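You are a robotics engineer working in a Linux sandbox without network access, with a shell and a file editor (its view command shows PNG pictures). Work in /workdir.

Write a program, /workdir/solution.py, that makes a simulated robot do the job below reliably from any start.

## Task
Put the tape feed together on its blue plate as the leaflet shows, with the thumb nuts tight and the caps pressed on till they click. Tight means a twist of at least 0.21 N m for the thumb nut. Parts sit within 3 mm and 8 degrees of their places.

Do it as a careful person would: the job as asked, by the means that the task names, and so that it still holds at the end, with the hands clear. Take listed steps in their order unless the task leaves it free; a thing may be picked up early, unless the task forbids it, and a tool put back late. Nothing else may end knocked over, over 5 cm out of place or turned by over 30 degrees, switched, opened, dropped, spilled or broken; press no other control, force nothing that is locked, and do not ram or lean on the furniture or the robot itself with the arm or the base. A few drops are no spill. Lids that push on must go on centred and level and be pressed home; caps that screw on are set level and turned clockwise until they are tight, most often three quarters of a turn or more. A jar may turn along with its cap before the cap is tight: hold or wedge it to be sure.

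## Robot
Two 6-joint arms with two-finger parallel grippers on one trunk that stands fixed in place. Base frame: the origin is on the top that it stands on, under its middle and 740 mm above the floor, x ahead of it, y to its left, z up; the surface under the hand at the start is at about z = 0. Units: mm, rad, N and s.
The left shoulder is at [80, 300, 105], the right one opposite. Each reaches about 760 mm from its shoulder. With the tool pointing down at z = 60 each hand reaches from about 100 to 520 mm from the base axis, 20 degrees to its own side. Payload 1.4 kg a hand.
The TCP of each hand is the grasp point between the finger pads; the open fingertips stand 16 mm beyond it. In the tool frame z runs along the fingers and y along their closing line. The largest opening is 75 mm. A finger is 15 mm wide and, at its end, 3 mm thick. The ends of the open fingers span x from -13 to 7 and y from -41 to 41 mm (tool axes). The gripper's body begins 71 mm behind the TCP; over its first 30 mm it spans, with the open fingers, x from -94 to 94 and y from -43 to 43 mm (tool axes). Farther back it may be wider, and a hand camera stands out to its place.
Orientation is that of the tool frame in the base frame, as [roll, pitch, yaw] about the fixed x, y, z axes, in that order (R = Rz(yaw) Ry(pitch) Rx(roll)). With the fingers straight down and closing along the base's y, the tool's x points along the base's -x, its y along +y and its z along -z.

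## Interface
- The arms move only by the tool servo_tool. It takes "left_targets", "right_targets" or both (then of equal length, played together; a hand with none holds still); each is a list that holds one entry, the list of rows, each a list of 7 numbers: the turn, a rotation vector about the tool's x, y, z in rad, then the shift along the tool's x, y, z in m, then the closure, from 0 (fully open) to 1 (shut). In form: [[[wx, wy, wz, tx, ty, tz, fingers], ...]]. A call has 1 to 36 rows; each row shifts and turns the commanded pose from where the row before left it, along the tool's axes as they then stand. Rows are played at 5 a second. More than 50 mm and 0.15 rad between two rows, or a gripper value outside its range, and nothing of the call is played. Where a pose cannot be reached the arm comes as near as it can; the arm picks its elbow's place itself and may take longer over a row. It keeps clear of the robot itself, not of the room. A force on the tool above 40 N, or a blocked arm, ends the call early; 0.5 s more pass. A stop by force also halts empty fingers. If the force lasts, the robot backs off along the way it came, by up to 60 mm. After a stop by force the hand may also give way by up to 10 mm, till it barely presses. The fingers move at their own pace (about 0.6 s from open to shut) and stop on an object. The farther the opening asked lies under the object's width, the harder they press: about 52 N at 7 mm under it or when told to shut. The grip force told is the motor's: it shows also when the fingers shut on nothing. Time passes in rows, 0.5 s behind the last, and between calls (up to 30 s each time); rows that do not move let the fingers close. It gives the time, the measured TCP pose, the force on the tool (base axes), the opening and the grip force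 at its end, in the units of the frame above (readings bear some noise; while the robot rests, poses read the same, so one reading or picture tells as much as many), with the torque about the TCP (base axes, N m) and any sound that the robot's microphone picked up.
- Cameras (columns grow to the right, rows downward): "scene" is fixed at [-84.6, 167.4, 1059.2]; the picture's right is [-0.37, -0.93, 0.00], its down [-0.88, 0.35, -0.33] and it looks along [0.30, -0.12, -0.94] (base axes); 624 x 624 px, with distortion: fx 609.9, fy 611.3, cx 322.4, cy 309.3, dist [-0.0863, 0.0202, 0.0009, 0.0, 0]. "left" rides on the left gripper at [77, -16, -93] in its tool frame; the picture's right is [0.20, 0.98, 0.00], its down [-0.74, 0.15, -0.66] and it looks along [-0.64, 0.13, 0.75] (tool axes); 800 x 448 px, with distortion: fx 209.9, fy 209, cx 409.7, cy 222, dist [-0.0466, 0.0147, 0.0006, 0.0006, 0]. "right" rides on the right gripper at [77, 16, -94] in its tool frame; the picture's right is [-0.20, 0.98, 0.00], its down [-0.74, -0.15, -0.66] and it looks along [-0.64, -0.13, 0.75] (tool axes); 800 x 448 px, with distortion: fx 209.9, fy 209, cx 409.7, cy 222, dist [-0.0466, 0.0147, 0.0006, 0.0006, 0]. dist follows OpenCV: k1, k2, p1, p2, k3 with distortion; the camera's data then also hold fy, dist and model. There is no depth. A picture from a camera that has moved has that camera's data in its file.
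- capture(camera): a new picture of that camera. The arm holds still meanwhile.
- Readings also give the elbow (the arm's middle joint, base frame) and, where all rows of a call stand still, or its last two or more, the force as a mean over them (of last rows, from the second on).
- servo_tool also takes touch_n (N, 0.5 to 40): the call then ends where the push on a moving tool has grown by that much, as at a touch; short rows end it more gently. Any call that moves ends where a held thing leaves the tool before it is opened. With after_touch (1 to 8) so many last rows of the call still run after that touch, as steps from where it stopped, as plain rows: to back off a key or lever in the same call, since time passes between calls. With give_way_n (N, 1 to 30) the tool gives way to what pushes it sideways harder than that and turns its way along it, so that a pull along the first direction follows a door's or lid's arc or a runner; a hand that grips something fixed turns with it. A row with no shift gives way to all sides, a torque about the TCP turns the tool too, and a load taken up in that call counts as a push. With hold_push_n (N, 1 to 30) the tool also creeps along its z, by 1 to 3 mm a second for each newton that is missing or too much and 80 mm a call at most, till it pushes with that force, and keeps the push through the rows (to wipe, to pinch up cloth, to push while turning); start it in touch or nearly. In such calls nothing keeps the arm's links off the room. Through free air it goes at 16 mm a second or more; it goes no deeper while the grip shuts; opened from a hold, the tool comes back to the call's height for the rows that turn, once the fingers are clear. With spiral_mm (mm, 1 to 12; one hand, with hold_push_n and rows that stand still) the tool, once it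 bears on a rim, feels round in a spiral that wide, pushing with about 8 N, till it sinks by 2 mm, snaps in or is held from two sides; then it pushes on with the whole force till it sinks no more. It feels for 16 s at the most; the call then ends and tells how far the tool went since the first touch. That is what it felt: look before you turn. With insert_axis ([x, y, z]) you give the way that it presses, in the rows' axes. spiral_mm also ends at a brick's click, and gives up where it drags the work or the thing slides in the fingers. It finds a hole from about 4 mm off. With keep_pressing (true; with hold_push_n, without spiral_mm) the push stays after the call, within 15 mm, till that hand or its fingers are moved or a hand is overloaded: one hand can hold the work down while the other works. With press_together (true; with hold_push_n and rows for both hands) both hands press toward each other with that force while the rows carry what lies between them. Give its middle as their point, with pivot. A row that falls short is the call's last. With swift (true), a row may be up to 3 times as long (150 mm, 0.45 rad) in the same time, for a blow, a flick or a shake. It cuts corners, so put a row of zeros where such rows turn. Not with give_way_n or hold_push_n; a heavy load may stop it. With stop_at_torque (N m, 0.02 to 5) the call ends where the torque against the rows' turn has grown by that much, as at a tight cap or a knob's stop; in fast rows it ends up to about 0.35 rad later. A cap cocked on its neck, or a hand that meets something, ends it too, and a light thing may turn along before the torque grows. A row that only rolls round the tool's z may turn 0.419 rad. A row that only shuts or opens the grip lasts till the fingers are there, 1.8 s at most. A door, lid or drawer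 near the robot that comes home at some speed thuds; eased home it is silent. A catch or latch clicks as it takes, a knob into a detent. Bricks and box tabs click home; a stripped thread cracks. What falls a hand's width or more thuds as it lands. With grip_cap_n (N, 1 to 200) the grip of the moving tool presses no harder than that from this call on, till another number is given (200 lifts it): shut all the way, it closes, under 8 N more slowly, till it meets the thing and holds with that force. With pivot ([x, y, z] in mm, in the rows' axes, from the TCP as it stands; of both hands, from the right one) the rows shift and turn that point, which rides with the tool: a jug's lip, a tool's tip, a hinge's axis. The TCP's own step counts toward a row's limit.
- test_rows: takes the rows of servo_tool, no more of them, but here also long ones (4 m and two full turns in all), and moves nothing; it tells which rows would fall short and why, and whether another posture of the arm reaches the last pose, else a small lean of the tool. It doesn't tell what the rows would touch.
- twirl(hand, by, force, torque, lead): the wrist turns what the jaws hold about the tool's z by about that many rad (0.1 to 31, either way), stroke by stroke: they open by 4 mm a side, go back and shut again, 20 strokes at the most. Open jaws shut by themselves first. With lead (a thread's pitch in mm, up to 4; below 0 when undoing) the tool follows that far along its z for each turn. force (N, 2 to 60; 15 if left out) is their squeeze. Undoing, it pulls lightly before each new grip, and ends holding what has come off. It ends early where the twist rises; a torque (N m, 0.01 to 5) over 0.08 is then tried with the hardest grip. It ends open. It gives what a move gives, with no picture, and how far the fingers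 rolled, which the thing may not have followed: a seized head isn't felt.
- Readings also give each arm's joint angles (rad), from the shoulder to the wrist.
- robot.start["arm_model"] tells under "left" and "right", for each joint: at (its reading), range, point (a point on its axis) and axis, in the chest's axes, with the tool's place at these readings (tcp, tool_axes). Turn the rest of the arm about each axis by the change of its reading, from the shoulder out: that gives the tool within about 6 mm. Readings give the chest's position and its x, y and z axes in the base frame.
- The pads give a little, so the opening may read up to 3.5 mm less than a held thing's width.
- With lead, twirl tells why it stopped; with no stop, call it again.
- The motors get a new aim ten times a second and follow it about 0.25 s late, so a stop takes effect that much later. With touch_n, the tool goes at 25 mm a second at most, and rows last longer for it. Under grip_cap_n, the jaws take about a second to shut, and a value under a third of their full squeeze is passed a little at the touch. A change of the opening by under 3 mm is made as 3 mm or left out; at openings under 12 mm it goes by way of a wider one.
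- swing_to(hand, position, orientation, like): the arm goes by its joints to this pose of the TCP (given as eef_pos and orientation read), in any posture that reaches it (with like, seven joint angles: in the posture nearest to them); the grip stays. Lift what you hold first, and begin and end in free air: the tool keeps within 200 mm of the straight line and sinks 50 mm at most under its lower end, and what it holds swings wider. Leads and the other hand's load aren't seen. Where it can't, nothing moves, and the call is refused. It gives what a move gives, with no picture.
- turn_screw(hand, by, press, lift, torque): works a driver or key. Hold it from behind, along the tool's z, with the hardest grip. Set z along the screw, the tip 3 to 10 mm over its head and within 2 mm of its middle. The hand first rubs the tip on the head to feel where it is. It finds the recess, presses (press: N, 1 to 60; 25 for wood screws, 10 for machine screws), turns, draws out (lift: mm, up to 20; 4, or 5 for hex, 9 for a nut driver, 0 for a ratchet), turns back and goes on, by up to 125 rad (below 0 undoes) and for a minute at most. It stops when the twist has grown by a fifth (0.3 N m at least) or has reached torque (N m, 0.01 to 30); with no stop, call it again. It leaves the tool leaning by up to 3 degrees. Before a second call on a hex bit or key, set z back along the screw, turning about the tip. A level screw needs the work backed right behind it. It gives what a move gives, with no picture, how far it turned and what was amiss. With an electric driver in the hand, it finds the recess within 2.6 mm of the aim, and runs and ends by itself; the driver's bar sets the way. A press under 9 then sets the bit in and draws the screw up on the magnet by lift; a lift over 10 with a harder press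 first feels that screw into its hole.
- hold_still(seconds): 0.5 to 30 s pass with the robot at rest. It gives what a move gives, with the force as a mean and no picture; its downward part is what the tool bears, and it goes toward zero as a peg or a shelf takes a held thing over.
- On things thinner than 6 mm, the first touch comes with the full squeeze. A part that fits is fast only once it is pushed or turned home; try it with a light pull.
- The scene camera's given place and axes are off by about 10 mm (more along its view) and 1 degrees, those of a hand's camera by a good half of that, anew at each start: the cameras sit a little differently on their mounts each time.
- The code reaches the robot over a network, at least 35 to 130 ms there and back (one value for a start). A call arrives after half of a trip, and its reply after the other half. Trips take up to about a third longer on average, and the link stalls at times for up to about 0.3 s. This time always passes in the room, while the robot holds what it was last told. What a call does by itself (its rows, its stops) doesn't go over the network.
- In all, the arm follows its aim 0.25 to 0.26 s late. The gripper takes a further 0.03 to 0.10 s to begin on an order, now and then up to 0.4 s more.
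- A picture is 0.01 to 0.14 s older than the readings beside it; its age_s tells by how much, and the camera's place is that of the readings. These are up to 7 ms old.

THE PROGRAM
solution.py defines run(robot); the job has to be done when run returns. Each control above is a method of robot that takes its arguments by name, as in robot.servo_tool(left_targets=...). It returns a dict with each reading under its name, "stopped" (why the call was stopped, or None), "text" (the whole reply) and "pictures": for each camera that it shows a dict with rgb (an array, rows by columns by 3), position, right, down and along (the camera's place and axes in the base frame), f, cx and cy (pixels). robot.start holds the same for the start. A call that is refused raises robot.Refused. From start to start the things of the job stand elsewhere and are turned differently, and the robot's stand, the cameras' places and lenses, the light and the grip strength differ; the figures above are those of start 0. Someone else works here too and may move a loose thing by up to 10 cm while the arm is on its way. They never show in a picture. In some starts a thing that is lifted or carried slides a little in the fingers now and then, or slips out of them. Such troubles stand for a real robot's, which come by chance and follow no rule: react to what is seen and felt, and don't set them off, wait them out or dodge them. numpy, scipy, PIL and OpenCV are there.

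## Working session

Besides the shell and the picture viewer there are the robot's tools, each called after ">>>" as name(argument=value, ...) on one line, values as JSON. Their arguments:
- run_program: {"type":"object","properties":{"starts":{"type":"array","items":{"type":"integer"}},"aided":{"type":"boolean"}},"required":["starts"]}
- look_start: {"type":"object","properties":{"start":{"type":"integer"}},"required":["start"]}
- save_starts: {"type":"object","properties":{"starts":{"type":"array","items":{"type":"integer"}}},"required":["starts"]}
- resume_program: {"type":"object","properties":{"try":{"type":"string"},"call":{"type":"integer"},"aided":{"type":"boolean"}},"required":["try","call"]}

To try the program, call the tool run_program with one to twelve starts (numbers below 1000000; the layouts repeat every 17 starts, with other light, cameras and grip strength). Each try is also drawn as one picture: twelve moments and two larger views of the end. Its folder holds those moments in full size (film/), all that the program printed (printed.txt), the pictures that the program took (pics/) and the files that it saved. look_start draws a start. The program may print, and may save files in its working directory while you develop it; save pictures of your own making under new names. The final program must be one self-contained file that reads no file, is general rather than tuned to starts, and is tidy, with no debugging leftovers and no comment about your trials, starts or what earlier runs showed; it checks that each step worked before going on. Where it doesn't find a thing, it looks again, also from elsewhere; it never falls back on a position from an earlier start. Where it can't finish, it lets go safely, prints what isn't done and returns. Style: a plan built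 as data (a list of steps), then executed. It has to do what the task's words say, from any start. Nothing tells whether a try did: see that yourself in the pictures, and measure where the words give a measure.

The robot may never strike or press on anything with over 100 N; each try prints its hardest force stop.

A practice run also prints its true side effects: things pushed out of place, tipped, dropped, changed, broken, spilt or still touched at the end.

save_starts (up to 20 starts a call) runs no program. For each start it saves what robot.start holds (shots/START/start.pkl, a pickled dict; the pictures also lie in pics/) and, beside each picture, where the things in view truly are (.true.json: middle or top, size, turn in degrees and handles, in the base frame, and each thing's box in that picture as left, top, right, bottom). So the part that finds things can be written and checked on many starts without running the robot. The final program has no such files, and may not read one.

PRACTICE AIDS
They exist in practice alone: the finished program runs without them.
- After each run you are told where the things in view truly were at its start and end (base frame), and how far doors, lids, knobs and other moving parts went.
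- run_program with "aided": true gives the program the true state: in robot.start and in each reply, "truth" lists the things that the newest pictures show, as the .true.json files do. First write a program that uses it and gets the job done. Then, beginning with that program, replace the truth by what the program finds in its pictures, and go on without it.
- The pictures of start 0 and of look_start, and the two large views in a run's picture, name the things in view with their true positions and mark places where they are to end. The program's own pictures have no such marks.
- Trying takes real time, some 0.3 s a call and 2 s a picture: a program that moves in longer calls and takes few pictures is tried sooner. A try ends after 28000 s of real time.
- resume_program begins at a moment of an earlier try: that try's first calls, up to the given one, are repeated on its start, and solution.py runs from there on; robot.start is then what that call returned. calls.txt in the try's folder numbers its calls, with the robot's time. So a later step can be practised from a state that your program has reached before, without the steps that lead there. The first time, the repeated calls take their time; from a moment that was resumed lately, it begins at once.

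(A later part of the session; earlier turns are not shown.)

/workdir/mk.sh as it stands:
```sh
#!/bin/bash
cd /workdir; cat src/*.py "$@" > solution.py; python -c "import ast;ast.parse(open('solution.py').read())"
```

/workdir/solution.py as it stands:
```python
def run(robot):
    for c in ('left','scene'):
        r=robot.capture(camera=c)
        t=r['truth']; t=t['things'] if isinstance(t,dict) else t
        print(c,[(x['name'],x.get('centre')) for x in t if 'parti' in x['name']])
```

```bash
cd /workdir && ./mk.sh dev/trace.py && wc -l solution.py src/*.py
```

```text
  2048 solution.py
   264 src/a_geometry.py
   134 src/b_kit.py
   343 src/c_vision.py
   137 src/d_model.py
   247 src/e_hand.py
   197 src/f_bench.py
   210 src/g_plan.py
   275 src/h_steps.py
   136 src/i_run.py
  3991 total
```

>>> run_program(starts=[68,70,114,104,71,72,73,74])

```text
start 68: the program ran to its end; ended at 1151 s after 816 calls; force stops 0; side effects: none; picture: runs/036_start68/film.png
truly, at the start (base frame, mm): brake washer middle [114.0, 108.0, 4.0], turned 109.0 degrees; reel platter middle [285.0, 305.0, 12.0], turned 174.0 degrees; small tape reel middle [453.0, 189.0, 10.0], turned 50.0 degrees; keeper disc middle [464.0, 294.0, 8.0], turned -148.0 degrees; roller bush middle [260.0, -160.0, 5.0], turned 135.0 degrees; roller bush middle [111.0, 37.0, 5.0], turned -130.0 degrees; drive roller middle [477.0, -39.0, 11.0], turned -42.0 degrees; pinch roller middle [417.0, -405.0, 11.0], turned -48.0 degrees; roller bridge middle [239.0, -259.0, 5.0], turned -94.0 degrees; guide roller middle [214.0, 27.0, 12.0], turned 155.0 degrees; guide roller middle [425.0, -146.0, 12.0], turned 112.0 degrees; tape guide middle [495.0, -343.0, 20.0],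 turned -175.0 degrees; thumb nut middle [340.0, -162.0, 8.0], turned 16.0 degrees; thumb nut middle [479.0, -277.0, 8.0], turned -10.0 degrees; thumb nut middle [191.0, -109.0, 8.0], turned 74.0 degrees; post cap middle [215.0, -201.0, 8.0], turned -176.0 degrees
truly, at the end (base frame, mm): reel platter middle [379.0, 100.0, 31.0], turned 140.0 degrees; small tape reel middle [379.0, 100.0, 32.0], turned 4.0 degrees; keeper disc middle [380.0, 99.0, 51.0], turned -178.0 degrees; drive roller middle [338.0, -46.0, 33.0], turned -17.0 degrees; pinch roller middle [391.0, -46.0, 33.0], turned 5.0 degrees; roller bridge middle [366.0, -46.0, 50.0], turned -90.0 degrees; guide roller middle [410.0, 8.0, 32.0], turned 133.0 degrees; guide roller middle [317.0, 38.0, 32.0], turned 95.0 degrees; tape guide middle [366.0, -96.0, 32.0], turned -90.0 degrees; thumb nut middle [338.0, -46.0, 62.0], turned -20.0 degrees; thumb nut middle [392.0, -46.0, 62.0], turned -73.0 degrees; thumb nut middle [380.0, 100.0, 66.0], turned 74.0 degrees; post cap middle [317.0, 38.0, 53.0], turned -156.0 degrees; post cap middle [410.0, 8.0, 53.0], turned 121.0 degrees; white mailer left inner wall middle [110.0, -601.0, 2.0], turned to 0.0 degrees (shut 90.0, open 0.0); white mailer left wall top middle [110.0, -635.0, 2.0], turned to 0.0 degrees (shut 90.0, open 0.0)
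truly, parts that move: white mailer left inner wall turns from 90 (shut) to 0 (open) degrees: 0 at the start, 0 to 0 on the way, 0 at the end; white mailer left wall top turns from 90 (shut) to 0 (open) degrees: 0 at the start, 0 to 0 on the way, 0 at the end
The tape feed is put together.

start 70: the program ran to its end; ended at 1194 s after 841 calls; force stops 0; side effects: none; picture: runs/036_start70/film.png
truly, at the start (base frame, mm): brake washer middle [439.0, 169.0, 4.0], turned 73.0 degrees; reel platter middle [353.0, 130.0, 12.0], turned 9.0 degrees; small tape reel middle [472.0, 95.0, 10.0], turned -8.0 degrees; keeper disc middle [178.0, 56.0, 8.0], turned -41.0 degrees; roller bush middle [261.0, -172.0, 5.0], turned 165.0 degrees; roller bush middle [478.0, -259.0, 5.0], turned 17.0 degrees; drive roller middle [404.0, -323.0, 11.0], turned 88.0 degrees; pinch roller middle [397.0, -408.0, 11.0], turned -5.0 degrees; roller bridge middle [109.0, -130.0, 5.0], turned -127.0 degrees; guide roller middle [480.0, -169.0, 12.0], turned 54.0 degrees; guide roller middle [480.0, -49.0, 12.0], turned -50.0 degrees; tape guide middle [164.0, -244.0, 20.0], turned -101.0 degrees; thumb nut middle [172.0, -25.0, 8.0], turned -82.0 degrees; thumb nut middle [231.0, -109.0, 8.0], turned -49.0 degrees; thumb nut middle [123.0, 145.0, 8.0], turned 141.0 degrees; post cap middle [315.0, -322.0, 8.0], turned -149.0 degrees
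truly, at the end (base frame, mm): reel platter middle [380.0, 0.0, 31.0], turned -3.0 degrees; small tape reel middle [380.0, 0.0, 32.0], turned -40.0 degrees; keeper disc middle [381.0, 0.0, 51.0], turned -68.0 degrees; drive roller middle [337.0, -146.0, 33.0], turned 91.0 degrees; pinch roller middle [392.0, -146.0, 33.0], turned 54.0 degrees; roller bridge middle [365.0, -147.0, 50.0], turned 90.0 degrees; guide roller middle [410.0, -92.0, 32.0], turned 84.0 degrees; guide roller middle [318.0, -62.0, 32.0], turned -34.0 degrees; tape guide middle [365.0, -196.0, 32.0], turned 90.0 degrees; thumb nut middle [392.0, -146.0, 62.0], turned -145.0 degrees; thumb nut middle [380.0, 0.0, 66.0], turned -75.0 degrees; thumb nut middle [338.0, -146.0, 62.0], turned 70.0 degrees; post cap middle [410.0, -92.0, 53.0], turned -112.0 degrees; post cap middle [317.0, -62.0, 53.0], turned -92.0 degrees; purple sample box middle [235.0, -675.0, 9.0], turned 0.0 degrees; white mailer left inner wall middle [110.0, -701.0, 2.0], turned to 0.0 degrees (shut 90.0, open 0.0)
truly, parts that move: white mailer left inner wall turns from 90 (shut) to 0 (open) degrees: 0 at the start, 0 to 0 on the way, 0 at the end
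The tape feed is put together.

start 114: the program ran to its end; ended at 1350 s after 915 calls; force stops 0; side effects: none; picture: runs/036_start114/film.png
truly, at the start (base frame, mm): brake washer middle [267.0, 325.0, 4.0], turned 52.0 degrees; reel platter middle [106.0, 107.0, 12.0], turned -61.0 degrees; small tape reel middle [421.0, 168.0, 10.0], turned 4.0 degrees; keeper disc middle [243.0, 225.0, 8.0], turned 149.0 degrees; roller bush middle [600.0, -269.0, 5.0], turned 177.0 degrees; roller bush middle [397.0, -122.0, 5.0], turned -172.0 degrees; drive roller middle [280.0, -210.0, 11.0], turned 20.0 degrees; roller bridge middle [423.0, 25.0, 5.0], turned -179.0 degrees; guide roller middle [469.0, -284.0, 12.0], turned -36.0 degrees; guide roller middle [379.0, -336.0, 12.0], turned -117.0 degrees; tape guide middle [250.0, -401.0, 20.0], turned 60.0 degrees; thumb nut middle [206.0, -207.0, 8.0], turned -151.0 degrees; thumb nut middle [140.0, 306.0, 8.0], turned 85.0 degrees; thumb nut middle [194.0, 43.0, 8.0], turned -59.0 degrees; post cap middle [352.0, -149.0, 8.0], turned -70.0 degrees; post cap middle [309.0, -338.0, 8.0], turned -103.0 degrees
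truly, at the end (base frame, mm): reel platter middle [330.0, 101.0, 31.0], turned -20.0 degrees; small tape reel middle [329.0, 100.0, 32.0], turned -29.0 degrees; keeper disc middle [330.0, 100.0, 51.0], turned 135.0 degrees; drive roller middle [287.0, -46.0, 33.0], turned 1.0 degrees; pinch roller middle [342.0, -47.0, 33.0], turned 135.0 degrees; roller bridge middle [314.0, -46.0, 50.0], turned 90.0 degrees; guide roller middle [267.0, 37.0, 32.0], turned 21.0 degrees; guide roller middle [360.0, 8.0, 32.0], turned -61.0 degrees; tape guide middle [314.0, -96.0, 32.0], turned -90.0 degrees; thumb nut middle [342.0, -46.0, 62.0], turned -162.0 degrees; thumb nut middle [229.0, -29.0, 10.0], turned -98.0 degrees; thumb nut middle [330.0, 100.0, 66.0], turned -21.0 degrees; post cap middle [267.0, 38.0, 53.0], turned -7.0 degrees; post cap middle [360.0, 8.0, 53.0], turned -52.0 degrees; purple sample box middle [185.0, -575.0, 9.0], turned 0.0 degrees; long partition middle [179.0, 485.0, 17.0], turned -90.0 degrees
truly, parts that move: white mailer left inner wall turns from 90 (shut) to 0 (open) degrees: 0 at the start, 0 to 0 on the way, 0 at the end
bridge on the axles: the bridge is not where it was seen before
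tape guide on the pins: the tape guide slipped out of the fingers
thumb nut on the near axle: the thumb nut slipped out of the fingers
thumb nut on the near axle: the thumb nut on its side is not where it was seen before
thumb nut on the near axle: the thumb nut is not where it was seen before
thumb nut on the near axle: the thumb nut on its side is not where it was seen before
thumb nut on the near axle: the thumb nut on its side is not where it was seen before
Stopped: no thumb nut was found within reach. Not done: thumb nut on the near axle.

start 104: the program ran to its end; ended at 1157 s after 825 calls; force stops 0; side effects: none; picture: runs/036_start104/film.png
truly, at the start (base frame, mm): brake washer middle [439.0, 169.0, 4.0], turned 73.0 degrees; reel platter middle [353.0, 130.0, 12.0], turned 9.0 degrees; small tape reel middle [472.0, 95.0, 10.0], turned -8.0 degrees; keeper disc middle [178.0, 56.0, 8.0], turned -41.0 degrees; roller bush middle [261.0, -172.0, 5.0], turned 165.0 degrees; roller bush middle [478.0, -259.0, 5.0], turned 17.0 degrees; drive roller middle [404.0, -323.0, 11.0], turned 88.0 degrees; pinch roller middle [397.0, -408.0, 11.0], turned -5.0 degrees; roller bridge middle [109.0, -130.0, 5.0], turned -127.0 degrees; guide roller middle [480.0, -169.0, 12.0], turned 54.0 degrees; guide roller middle [480.0, -49.0, 12.0], turned -50.0 degrees; tape guide middle [164.0, -244.0, 20.0], turned -101.0 degrees; thumb nut middle [172.0, -25.0, 8.0], turned -82.0 degrees; thumb nut middle [231.0, -109.0, 8.0], turned -49.0 degrees; thumb nut middle [123.0, 145.0, 8.0], turned 141.0 degrees; post cap middle [315.0, -322.0, 8.0], turned -149.0 degrees
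truly, at the end (base frame, mm): reel platter middle [380.0, 0.0, 31.0], turned -4.0 degrees; small tape reel middle [380.0, 0.0, 32.0], turned -40.0 degrees; keeper disc middle [379.0, 0.0, 51.0], turned -71.0 degrees; drive roller middle [337.0, -147.0, 33.0], turned 90.0 degrees; pinch roller middle [392.0, -146.0, 33.0], turned 55.0 degrees; roller bridge middle [366.0, -147.0, 50.0], turned 90.0 degrees; guide roller middle [410.0, -92.0, 32.0], turned 83.0 degrees; guide roller middle [317.0, -62.0, 32.0], turned -32.0 degrees; tape guide middle [366.0, -196.0, 32.0], turned 90.0 degrees; thumb nut middle [392.0, -146.0, 62.0], turned -146.0 degrees; thumb nut middle [338.0, -146.0, 62.0], turned -89.0 degrees; thumb nut middle [380.0, 0.0, 66.0], turned 63.0 degrees; post cap middle [410.0, -92.0, 53.0], turned -81.0 degrees; post cap middle [317.0, -62.0, 53.0], turned -91.0 degrees; purple sample box middle [235.0, -675.0, 9.0], turned 0.0 degrees; white mailer left inner wall middle [110.0, -701.0, 2.0], turned to 0.0 degrees (shut 90.0, open 0.0)
truly, parts that move: white mailer left inner wall turns from 90 (shut) to 0 (open) degrees: 0 at the start, 0 to 0 on the way, 0 at the end
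The tape feed is put together.

start 71: the program ran to its end; ended at 1317 s after 897 calls; force stops 0; side effects: none; picture: runs/036_start71/film.png
truly, at the start (base frame, mm): brake washer middle [465.0, 323.0, 4.0], turned 92.0 degrees; reel platter middle [340.0, 235.0, 12.0], turned -90.0 degrees; small tape reel middle [486.0, 73.0, 10.0], turned -11.0 degrees; keeper disc middle [203.0, 241.0, 8.0], turned 171.0 degrees; roller bush middle [276.0, -360.0, 5.0], turned 36.0 degrees; roller bush middle [364.0, -182.0, 5.0], turned 89.0 degrees; drive roller middle [198.0, -25.0, 11.0], turned -7.0 degrees; pinch roller middle [455.0, -312.0, 11.0], turned 171.0 degrees; roller bridge middle [448.0, -147.0, 5.0], turned 91.0 degrees; guide roller middle [190.0, 38.0, 12.0], turned -103.0 degrees; guide roller middle [242.0, -252.0, 12.0], turned -162.0 degrees; tape guide middle [203.0, -112.0, 20.0], turned 45.0 degrees; thumb nut middle [459.0, -87.0, 8.0], turned -133.0 degrees; thumb nut middle [494.0, 262.0, 8.0], turned 110.0 degrees; thumb nut middle [469.0, 180.0, 8.0], turned -76.0 degrees; post cap middle [361.0, -249.0, 8.0], turned 53.0 degrees
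truly, at the end (base frame, mm): reel platter middle [379.0, 100.0, 31.0], turned -109.0 degrees; small tape reel middle [379.0, 100.0, 32.0], turned 1.0 degrees; keeper disc middle [380.0, 99.0, 51.0], turned 132.0 degrees; drive roller middle [338.0, -46.0, 33.0], turned -77.0 degrees; pinch roller middle [391.0, -46.0, 33.0], turned -152.0 degrees; roller bridge middle [366.0, -47.0, 50.0], turned 90.0 degrees; guide roller middle [410.0, 8.0, 32.0], turned -130.0 degrees; guide roller middle [317.0, 38.0, 32.0], turned -123.0 degrees; tape guide middle [366.0, -96.0, 32.0], turned 90.0 degrees; thumb nut middle [392.0, -46.0, 62.0], turned -114.0 degrees; thumb nut middle [380.0, 100.0, 66.0], turned 46.0 degrees; thumb nut middle [338.0, -46.0, 62.0], turned -145.0 degrees; post cap middle [410.0, 8.0, 53.0], turned 85.0 degrees; post cap middle [317.0, 38.0, 53.0], turned -64.0 degrees; purple sample box middle [235.0, -575.0, 9.0], turned 0.0 degrees; white mailer left inner wall middle [110.0, -601.0, 2.0], turned to 0.0 degrees (shut 90.0, open 0.0)
truly, parts that move: white mailer left inner wall turns from 90 (shut) to 0 (open) degrees: 0 at the start, 0 to 0 on the way, 0 at the end
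bush on the far axle: the bush is not between the fingers
The tape feed is put together.

start 72: the program ran to its end; ended at 1236 s after 866 calls; force stops 0; side effects: none; picture: runs/036_start72/film.png
truly, at the start (base frame, mm): brake washer middle [174.0, 140.0, 4.0], turned 107.0 degrees; reel platter middle [258.0, 248.0, 12.0], turned -106.0 degrees; small tape reel middle [439.0, 81.0, 10.0], turned -88.0 degrees; keeper disc middle [453.0, 181.0, 8.0], turned -105.0 degrees; roller bush middle [264.0, -225.0, 5.0], turned -87.0 degrees; roller bush middle [358.0, -230.0, 5.0], turned -53.0 degrees; drive roller middle [207.0, -330.0, 11.0], turned -14.0 degrees; pinch roller middle [191.0, -184.0, 11.0], turned 130.0 degrees; roller bridge middle [436.0, -136.0, 5.0], turned -26.0 degrees; guide roller middle [507.0, -387.0, 12.0], turned 46.0 degrees; guide roller middle [91.0, -56.0, 12.0], turned -154.0 degrees; tape guide middle [344.0, -377.0, 20.0], turned 2.0 degrees; thumb nut middle [116.0, 221.0, 8.0], turned -52.0 degrees; thumb nut middle [293.0, 160.0, 8.0], turned -94.0 degrees; thumb nut middle [49.0, 74.0, 8.0], turned 177.0 degrees; post cap middle [288.0, -293.0, 8.0], turned 111.0 degrees
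truly, at the end (base frame, mm): reel platter middle [330.0, 49.0, 31.0], turned -135.0 degrees; small tape reel middle [331.0, 49.0, 32.0], turned -117.0 degrees; keeper disc middle [330.0, 50.0, 51.0], turned -131.0 degrees; roller bush middle [288.0, -96.0, 17.0], turned -33.0 degrees; drive roller middle [287.0, -96.0, 33.0], turned 28.0 degrees; pinch roller middle [343.0, -96.0, 33.0], turned 141.0 degrees; roller bridge middle [316.0, -95.0, 50.0], turned -90.0 degrees; guide roller middle [360.0, -42.0, 32.0], turned 100.0 degrees; guide roller middle [267.0, -13.0, 32.0], turned 149.0 degrees; tape guide middle [314.0, -146.0, 32.0], turned 89.0 degrees; thumb nut middle [288.0, -96.0, 62.0], turned -172.0 degrees; thumb nut middle [330.0, 50.0, 66.0], turned -127.0 degrees; thumb nut middle [342.0, -96.0, 62.0], turned 161.0 degrees; post cap middle [360.0, -42.0, 53.0], turned 150.0 degrees; post cap middle [267.0, -12.0, 53.0], turned -79.0 degrees; purple sample box middle [185.0, -625.0, 9.0], turned 0.0 degrees
The tape feed is put together.

start 73: the program ran to its end; ended at 1245 s after 854 calls; force stops 0; side effects: none; picture: runs/036_start73/film.png
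truly, at the start (base frame, mm): brake washer middle [351.0, 324.0, 4.0], turned -32.0 degrees; reel platter middle [340.0, 235.0, 12.0], turned -90.0 degrees; small tape reel middle [449.0, 184.0, 10.0], turned 116.0 degrees; keeper disc middle [463.0, 289.0, 8.0], turned 99.0 degrees; roller bush middle [202.0, -275.0, 5.0], turned 120.0 degrees; roller bush middle [480.0, -44.0, 5.0], turned -17.0 degrees; drive roller middle [206.0, -108.0, 11.0], turned 57.0 degrees; pinch roller middle [331.0, -175.0, 11.0], turned 102.0 degrees; roller bridge middle [533.0, -270.0, 5.0], turned -176.0 degrees; guide roller middle [429.0, -253.0, 12.0], turned -151.0 degrees; guide roller middle [317.0, -383.0, 12.0], turned 34.0 degrees; tape guide middle [102.0, -4.0, 20.0], turned 144.0 degrees; thumb nut middle [236.0, 322.0, 8.0], turned 160.0 degrees; thumb nut middle [255.0, 123.0, 8.0], turned -80.0 degrees; thumb nut middle [148.0, 134.0, 8.0], turned 137.0 degrees; post cap middle [82.0, -149.0, 8.0], turned -126.0 degrees
truly, at the end (base frame, mm): reel platter middle [380.0, 100.0, 31.0], turned -109.0 degrees; small tape reel middle [381.0, 100.0, 32.0], turned 54.0 degrees; keeper disc middle [380.0, 100.0, 51.0], turned 67.0 degrees; drive roller middle [338.0, -47.0, 33.0], turned 16.0 degrees; pinch roller middle [391.0, -46.0, 33.0], turned 115.0 degrees; roller bridge middle [364.0, -47.0, 50.0], turned -90.0 degrees; guide roller middle [410.0, 8.0, 32.0], turned -109.0 degrees; guide roller middle [317.0, 38.0, 32.0], turned 104.0 degrees; tape guide middle [365.0, -96.0, 32.0], turned 89.0 degrees; thumb nut middle [338.0, -46.0, 62.0], turned 28.0 degrees; thumb nut middle [392.0, -46.0, 62.0], turned -95.0 degrees; thumb nut middle [380.0, 100.0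, 66.0], turned -179.0 degrees; post cap middle [317.0, 38.0, 53.0], turned -122.0 degrees; post cap middle [410.0, 8.0, 53.0], turned -36.0 degrees; white mailer left inner wall middle [110.0, -601.0, 2.0], turned to 0.0 degrees (shut 90.0, open 0.0); long partition middle [229.0, 485.0, 17.0], turned -90.0 degrees
truly, parts that move: white mailer left inner wall turns from 90 (shut) to 0 (open) degrees: 0 at the start, 0 to 0 on the way, 0 at the end
thumb nut on the spindle: the thumb nut is not between the fingers
The tape feed is put together.

start 74: the program ran to its end; ended at 1368 s after 911 calls; force stops 0; side effects: none; picture: runs/036_start74/film.png
truly, at the start (base frame, mm): brake washer middle [278.0, 241.0, 4.0], turned 7.0 degrees; reel platter middle [342.0, 162.0, 12.0], turned 86.0 degrees; small tape reel middle [472.0, -29.0, 10.0], turned 50.0 degrees; keeper disc middle [454.0, 190.0, 8.0], turned -151.0 degrees; roller bush middle [174.0, -237.0, 5.0], turned 72.0 degrees; roller bush middle [245.0, -322.0, 5.0], turned 55.0 degrees; drive roller middle [295.0, -246.0, 11.0], turned -111.0 degrees; pinch roller middle [639.0, -310.0, 11.0], turned 49.0 degrees; roller bridge middle [444.0, -229.0, 5.0], turned -176.0 degrees; guide roller middle [557.0, 260.0, 12.0], turned -161.0 degrees; guide roller middle [122.0, 22.0, 12.0], turned -121.0 degrees; tape guide middle [190.0, -159.0, 20.0], turned -142.0 degrees; thumb nut middle [244.0, 113.0, 8.0], turned -107.0 degrees; thumb nut middle [182.0, 128.0, 8.0], turned 36.0 degrees; post cap middle [259.0, -105.0, 8.0], turned -164.0 degrees; post cap middle [475.0, -405.0, 8.0], turned -174.0 degrees
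truly, at the end (base frame, mm): reel platter middle [379.0, 50.0, 31.0], turned 62.0 degrees; keeper disc middle [379.0, 50.0, 51.0], turned -175.0 degrees; drive roller middle [337.0, -97.0, 33.0], turned -119.0 degrees; pinch roller middle [392.0, -96.0, 33.0], turned 70.0 degrees; roller bridge middle [366.0, -96.0, 50.0], turned 90.0 degrees; guide roller middle [317.0, -12.0, 32.0], turned 138.0 degrees; guide roller middle [410.0, -42.0, 32.0], turned -165.0 degrees; tape guide middle [366.0, -146.0, 32.0], turned 90.0 degrees; thumb nut middle [338.0, -96.0, 62.0], turned -155.0 degrees; thumb nut middle [392.0, -96.0, 62.0], turned -27.0 degrees; thumb nut middle [380.0, 50.0, 66.0], turned 128.0 degrees; post cap middle [317.0, -12.0, 53.0], turned 92.0 degrees; post cap middle [410.0, -42.0, 53.0], turned -122.0 degrees; purple sample box middle [235.0, -625.0, 9.0], turned 0.0 degrees; white mailer left inner wall middle [110.0, -651.0, 2.0], turned to 0.0 degrees (shut 90.0, open 0.0); long partition middle [229.0, 435.0, 17.0], turned -90.0 degrees
truly, parts that move: white mailer left inner wall turns from 90 (shut) to 0 (open) degrees: 0 at the start, 0 to 0 on the way, 0 at the end
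platter on the spindle: the platter is not where it was seen before
platter on the spindle: the platter is not where it was seen before
The tape feed is put together.
```

```bash
cd /workdir; python dev/dg.py 036_start114 | sed 's/off \[[^]]*\];* *//g' | cut -c1-330 | tail -50; cat src/h_steps.py
```

```text
== 036_start114
   cal plate [313.   16.8   0. ] yaw -0.01; leaflet[168.124.30.1]yaw-0.03
   4 pinch SEARCH
   9 bridge cost 4.9 left lean 0.12 grip(26,0); pick_up !! the bridge is not where it was seen before') @68; RELAY cost 6.2 right lean 0.24 grip(26,0,tight)
   11 tape cost 3.0 right lean 0.36 grip(56.4,0); [557] stopped in row 3 (right hand): the held thing left the tool; the commanded; pick_up !! e tape guide slipped out of the fingers') @83; SEARCH; RELAY cost 3.0 right lean 0.57 grip(56.4,0,LYING); sup plate 0.66 @95; sup plate 0.67 @96
   14 thumb low 9.70; strokes 11 -0.01 0.2 0.29 0.34 0.34 0.4 0.41 0.46
   16 thumb RELAY cost 6.4 left lean 0.57 grip(27.5,0); [1148] stopped in row 6 (left hand): the held thing left the tool; the commanded; thread_on !! e thumb nut slipped out of the fingers') @123; sup thumb 0.27 @124; height None @124; sup thumb 0.38 @125; height None @125; sup thumb 0.25 @126; height None @126; SEARCH; RELAY c
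# ---------------------------------------------------------------- taking and leaving parts

TOUCH = 5.0
# How far the tool truly stays behind its reading, for each newton that it pushes with.
GIVE = 0.15


def pick_up(bench, move):
    """Takes a loose part, once a look from close by has shown it where the hand can get at it."""
    hold, hand, kind = move.hold, move.hold.hand, move.hold.kind

    def facing(part):
        yaw = (move.source @ hold.grip.twist.inverse).yaw
        return Pose.upright(part.pose.p, yaw + (0 if kind.round else wrap(part.pose.yaw - yaw, kind.period))) @ hold.grip.twist

    hand.asked = hold.wide
    bench.send(hand, (move.source @ hold.tool).shifted(UP * hold.hover))
    bench.take_in(hand.look(), hand.screens(), 1.5, [move.part])
    part = next((part for part in bench.loose if part.shape is kind and flat_gap(part.pose.p, move.part.pose.p) < 20), None)
    if (part is None or abs(wrap(facing(part).yaw - move.source.yaw)) > 1
            or stance_cost(bench, hold, facing(part), hold.hover - 10, hold.wide, part) == np.inf):
        raise Mishap(f'the {kind.name} is not where it was seen before')
    goal = facing(part) @ hold.tool
    hand.settle(goal.shifted(UP * (kind.height + 8 - hold.grip.tips)), 2.0)
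    if not hand.step_to(goal.shifted(UP * 6), speed=60) or hand.push > TOUCH:
        raise Mishap(f'the fingers met something on their way down to the {kind.name}')
    seen = match_part(hand.look(), part, hand.screens(), 8)
    bench.loose.remove(part)
    if seen.score < 0.15 or flat_gap(seen.pose.p, part.pose.p) > 8:
        raise Mishap(f'the {kind.name} is not between the fingers')
    take_hold(hold, reach_round(hold, facing(seen)))
    hand.rise(hold.hover)
    if not hand.check_load(hand.look()) and move.final:
        raise Mishap(f'the {kind.name} does not sit in the fingers as it should')


def reach_round(hold, pose):
    """Takes the open fingers down round a part. Gives its pose, raised if their tips found the ground higher."""
    hand, goal = hold.hand, pose @ hold.tool
    hand.settle(goal.shifted(UP * 6), 1.5)
    for _ in range(3):
        if not hand.step_to(goal, speed=30) or hand.push > TOUCH:
            return pose.shifted(UP * min(hand.pose.p[2] - goal.p[2] + hold.grip.tips, 3))
        if hand.pose.p[2] < goal.p[2] + 1.2:
            break
    return pose


def take_hold(hold, pose):
    """Shuts the fingers on the part at that pose."""
    hand = hold.hand
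    opening = hand.grip(hold.shut)
    play = 8 if hold.kind.upright or hold.grip.slant else 0
    if not -3.4 - play < opening - hold.grip.width < 2.5 + play or hand.reading('gripper_force') < 3:
        raise Mishap(f'the fingers did not shut on the {hold.kind.name} as they should')
    held = hand.pose.inverse @ pose
    hand.load = Body(hold.kind, Pose(held.p * (1, 0, 1), held.R))


def lower(hand, pose, top):
    """Lowers the held part to a pose, step by step. Gives how far above it the part was stopped.

    Round the height top above that pose, where the part may meet something, short steps keep it true.
    """
    axis, lack = pose.R[:, 2] if pose.tilt < 0.1 else UP, 0

    def height():
        return axis @ (hand.pose(hand.load.pose.p) - pose.p)

    while lack < 6 and hand.push < 14 and height() > 1:
        before = height()
        stride = 2 if before > top - 2 else min(8, before + 2)
        if not hand.step_to(pose.shifted(axis * (before - stride)) @ hand.load.pose.inverse, speed=25):
            break
        lack = max(0, lack + stride - (before - height()) - 0.5)
    return height()


def let_go(hold, rise):
    """Eases off the push, opens the fingers and takes them up."""
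    hand = hold.hand
    hand.load = None
    if hand.push > 2 * TOUCH:
        hand.play([hand.command.shifted(UP * (hand.push - TOUCH) / 3)], speed=40)
    hand.grip(hold.narrow)
    hand.rise(rise)


def set_down(bench, hold, pose, leeway=7):
    """Leaves the held part on the top, if it touches down within the leeway. One that is left raised drops upright."""
    hand = hold.hand
    bench.send(hand, pose.shifted(UP * hold.hover) @ hand.load.pose.inverse)
    hand.settle(pose.shifted(UP * 12) @ hand.load.pose.inverse, 2.5)
    if lower(hand, pose, 4) > leeway:
        hand.rise(hold.hover)
        raise Mishap(f'something lies where the {hold.kind.name} was to be set down')
    if pose.tilt < 0.1:
        bench.loose.append(Part(hold.kind, pose, 1.0, 3.0))
    else:
        spot = Pose.upright(pose.p * (1, 1, 0), pose.yaw - hold.kind.upright.grips[-1].yaw)
        bench.loose.append(Part(hold.kind.upright, spot, 1.0, 3.0))
    let_go(hold, hold.hover)


def recover(bench, hold, pose):
    """After a mishap with a part at that pose: takes the hand up clear, and sets down what it still holds.

    That goes to a free spot or, failing that, straight down.
    """
    hand = hold.hand
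    bench.spurned.append((hand, pose @ hold.tool, 2.0))
    for leeway in (10, 15, 20, 30):
        with suppress(Mishap):
            if not hand.load:
                hand.grip(max(hand.asked, hold.narrow))
            over_plate = clearance(hand.pose.p[None] * (1, 1, 0), bench.assembly()[:1]) < 10
            hand.rise((88 if over_plate else 54) - hand.pose(hand.points())[:, 2].min())
            if not hand.load:
                return
            held, part = hold.as_held(), hand.pose @ hand.load.pose
            spot = (leeway < 30 and plan_spot(bench, held, held).pose) or Pose.upright(part.p * (1, 1, 0), part.yaw)
            bench.spurned.append((hand, spot @ held.tool, 2.0))
            set_down(bench, held, spot, leeway)
            bench.spurned.pop()
            return
    raise Mishap(f'the {hold.kind.name} could not be set down')


# ---------------------------------------------------------------- putting parts on their posts

# Where the part is aimed at each try, in the tool's x and y from where the camera puts the post.
PROBES = ((0, 0), (0, 0), (1.3, 0), (-1.3, 0), (0, 1.2), (0, -1.2), (2.5, 0), (-2.5, 0), (0, 0), (0, 0))
PITCH, TIGHT = 1.25, 0.42


def thread_on(bench, step, hold):
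    """Brings the held part over its post and lowers it; where it catches, it is lifted and aimed anew.

    Gives the pose at which the part is home, as last seen.
    """
    hand, top = hold.hand, step.entry - step.seat
    pose = at_post(bench, hold.as_held(), step).pose
    if pose is None:
        raise Mishap(f'the {step.kind.name} sits too far askew in the fingers')
    place = bench.calibration.plate.inverse @ pose
    bench.send(hand, pose.shifted(UP * (top + 16)) @ hand.load.pose.inverse)
    for probe in PROBES:
        hand.step_to(pose.shifted(UP * (top + 11)) @ hand.load.pose.inverse, speed=40)
        shot = hand.look()
        if not hand.check_load(shot):
            raise Mishap(f'the {step.kind.name} has shifted in the fingers')
        pose = (bench.fit_plate(hand, shot) or bench.calibration.plate) @ place
        aim = pose.shifted(hand.pose.R[:, :2] @ probe * (1, 1, 0))
        short = lower(hand, aim @ Pose(UP * step.loose), top - step.loose)
        if short < 3:
            return pose
        top = short + step.loose + GIVE * hand.push
        hand.step_to(aim @ Pose(UP * (top + 3)) @ hand.load.pose.inverse, speed=30)
    raise Mishap(f'the {step.kind.name} does not go on')


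def leave_loose(bench, hold, pose):
    """Such a part needs no more than to lie in its place."""


def press_home(bench, hold, pose):
    """Presses the cap down till it clicks: from the grip first, then with the shut fingertips on its top."""
    hand = hold.hand

    def press(tool, force):
        for _ in range(10):
            if 'snap' in hand.heard or hand.push > force:
                break
            if not hand.step_to(Pose(np.r_[tool.p[:2], hand.pose.p[2] - 3], tool.R), speed=15):
                break
        return 'snap' in hand.heard

    if press(pose @ hand.load.pose.inverse, 20):
        return
    let_go(hold, CAP.height + 6)
    tool = (pose @ hold.tool).shifted(UP * (CAP.height + 5 - hold.grip.tips))
    hand.settle(tool.shifted(UP * 3), 2.0)
    hand.grip(0)
    hand.settle(tool)
    if not press(tool, 30):
        raise Mishap('the cap did not click')


def screw_down(bench, hold, pose):
    """Turns the nut clockwise, stroke by stroke, till it is tight."""
    hand = hold.hand
    low, high = stroke_range(bench, hold, pose)
    height, hand.load = (pose.inverse @ hand.pose @ hand.load.pose).p[2] + GIVE * hand.push, None

    def tool(angle, lift=0.0):
        return pose @ Pose.upright(UP * (height + lift), angle) @ hold.tool

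    def angle_now():
        return (low + high) / 2 + wrap(hand.pose.yaw - hold.tool.yaw - pose.yaw - (low + high) / 2)

    def sweep(end, lift, stride, **options):
        angles = np.linspace(angle_now(), end, int(abs(end - angle_now()) / stride) + 2)[1:]
        return hand.play([hand.as_read(tool(angle, lift)) for angle in angles], **options)

    turned = 0.0
    while turned < 75:
        start = angle_now()
        free = sweep(low, -2.0, 0.13, stop_at_torque=0.25)
        if not free and 'torque' not in str(hand.reply['stopped']):
            raise Mishap('the hand lost its hold on the thumb nut')
        if not free and angle_now() > low + 0.3 and tighten(hand, pose):
            return
        turned += max(start - angle_now(), 1.0)
        height = max(0.0, height - PITCH * (start - angle_now()) / (2 * np.pi))
        hand.grip(hold.grip.width + 18)
        hand.trim()
        if not sweep(high, 5.0, 0.26, swift=True, rest=2):
            raise Mishap('the hand was stopped beside the thumb nut')
        hand.settle(tool(high), 2.0, 3)
        hand.trim()
        take_hold(hold, pose)
        hand.load = None
    raise Mishap('the thumb nut does not get tight')


def tighten(hand, pose):
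    """Twists the nut on in small steps. Tells whether the twist rose to well over what counts as tight."""
    for _ in range(10):
        if not hand.step_to(pose @ Pose.upright((0, 0, 0), -0.03) @ pose.inverse @ hand.pose, rest=2):
            return False
        if hand.reading('wrist_torque')[2] > TIGHT:
            return True
    return False


def height_on_post(bench, step, hand, pose):
    """How far above its place a look shows the part on its post, or None."""
    shot, place = hand.look(), bench.calibration.plate.inverse @ pose
    bench.seated.append(Body(step.kind, place))
    plate = bench.fit_plate(hand, shot) or bench.calibration.plate
    bench.seated.pop()
    screens, prior = hand.screens() + bench.assembly(), stiffness([0.5, 0.5, 8], 0.015)
    for up in np.arange(0, step.entry - step.seat, 6):
        fit = best_fit(shot, Body(step.kind, plate @ place.shifted(UP * up)), prior, screens)
        miss = ((plate @ place).inverse @ fit.pose).p
        if fit.support > 0.65 and fit.colour > 0.2 and fit.share > 0.25 and np.hypot(*miss[:2]) < 3:
            return miss[2]
    return None


def inspect(bench, step, hold, pose):
    """Looks for the part on its post, and from both sides too if it is not seen there. Gives its height, or None."""
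    hand, rise = hold.hand, step.entry - step.seat + 16
    for roll in (0, 0.7, -0.7):
        view = (pose @ Pose.upright(UP * rise, roll)) @ hold.tool
        with suppress(Mishap):
            if np.linalg.norm(hand.pose.twist_to(view) / np.repeat([20, 0.3], 3)) > 1:
                bench.send(hand, view)
            height = height_on_post(bench, step, hand, pose)
            if height is not None:
                return height
    return None


def take_on_post(bench, step, hold, pose, height):
    """Takes hold of a part that sits on its post but is not home, and lowers it."""
    hand, part = hold.hand, pose.shifted(UP * height)
    hand.asked = hold.wide
    bench.send(hand, pose.shifted(UP * (step.entry - step.seat + 16)) @ hold.tool)
    hand.settle(part.shifted(UP * (step.kind.height + 6 - hold.grip.tips)) @ hold.tool, 2.0)
    take_hold(hold, reach_round(hold, part))
    if lower(hand, pose @ Pose(UP * step.loose), height) > 3:
        raise Mishap(f'the {step.kind.name} sticks on its post')
```

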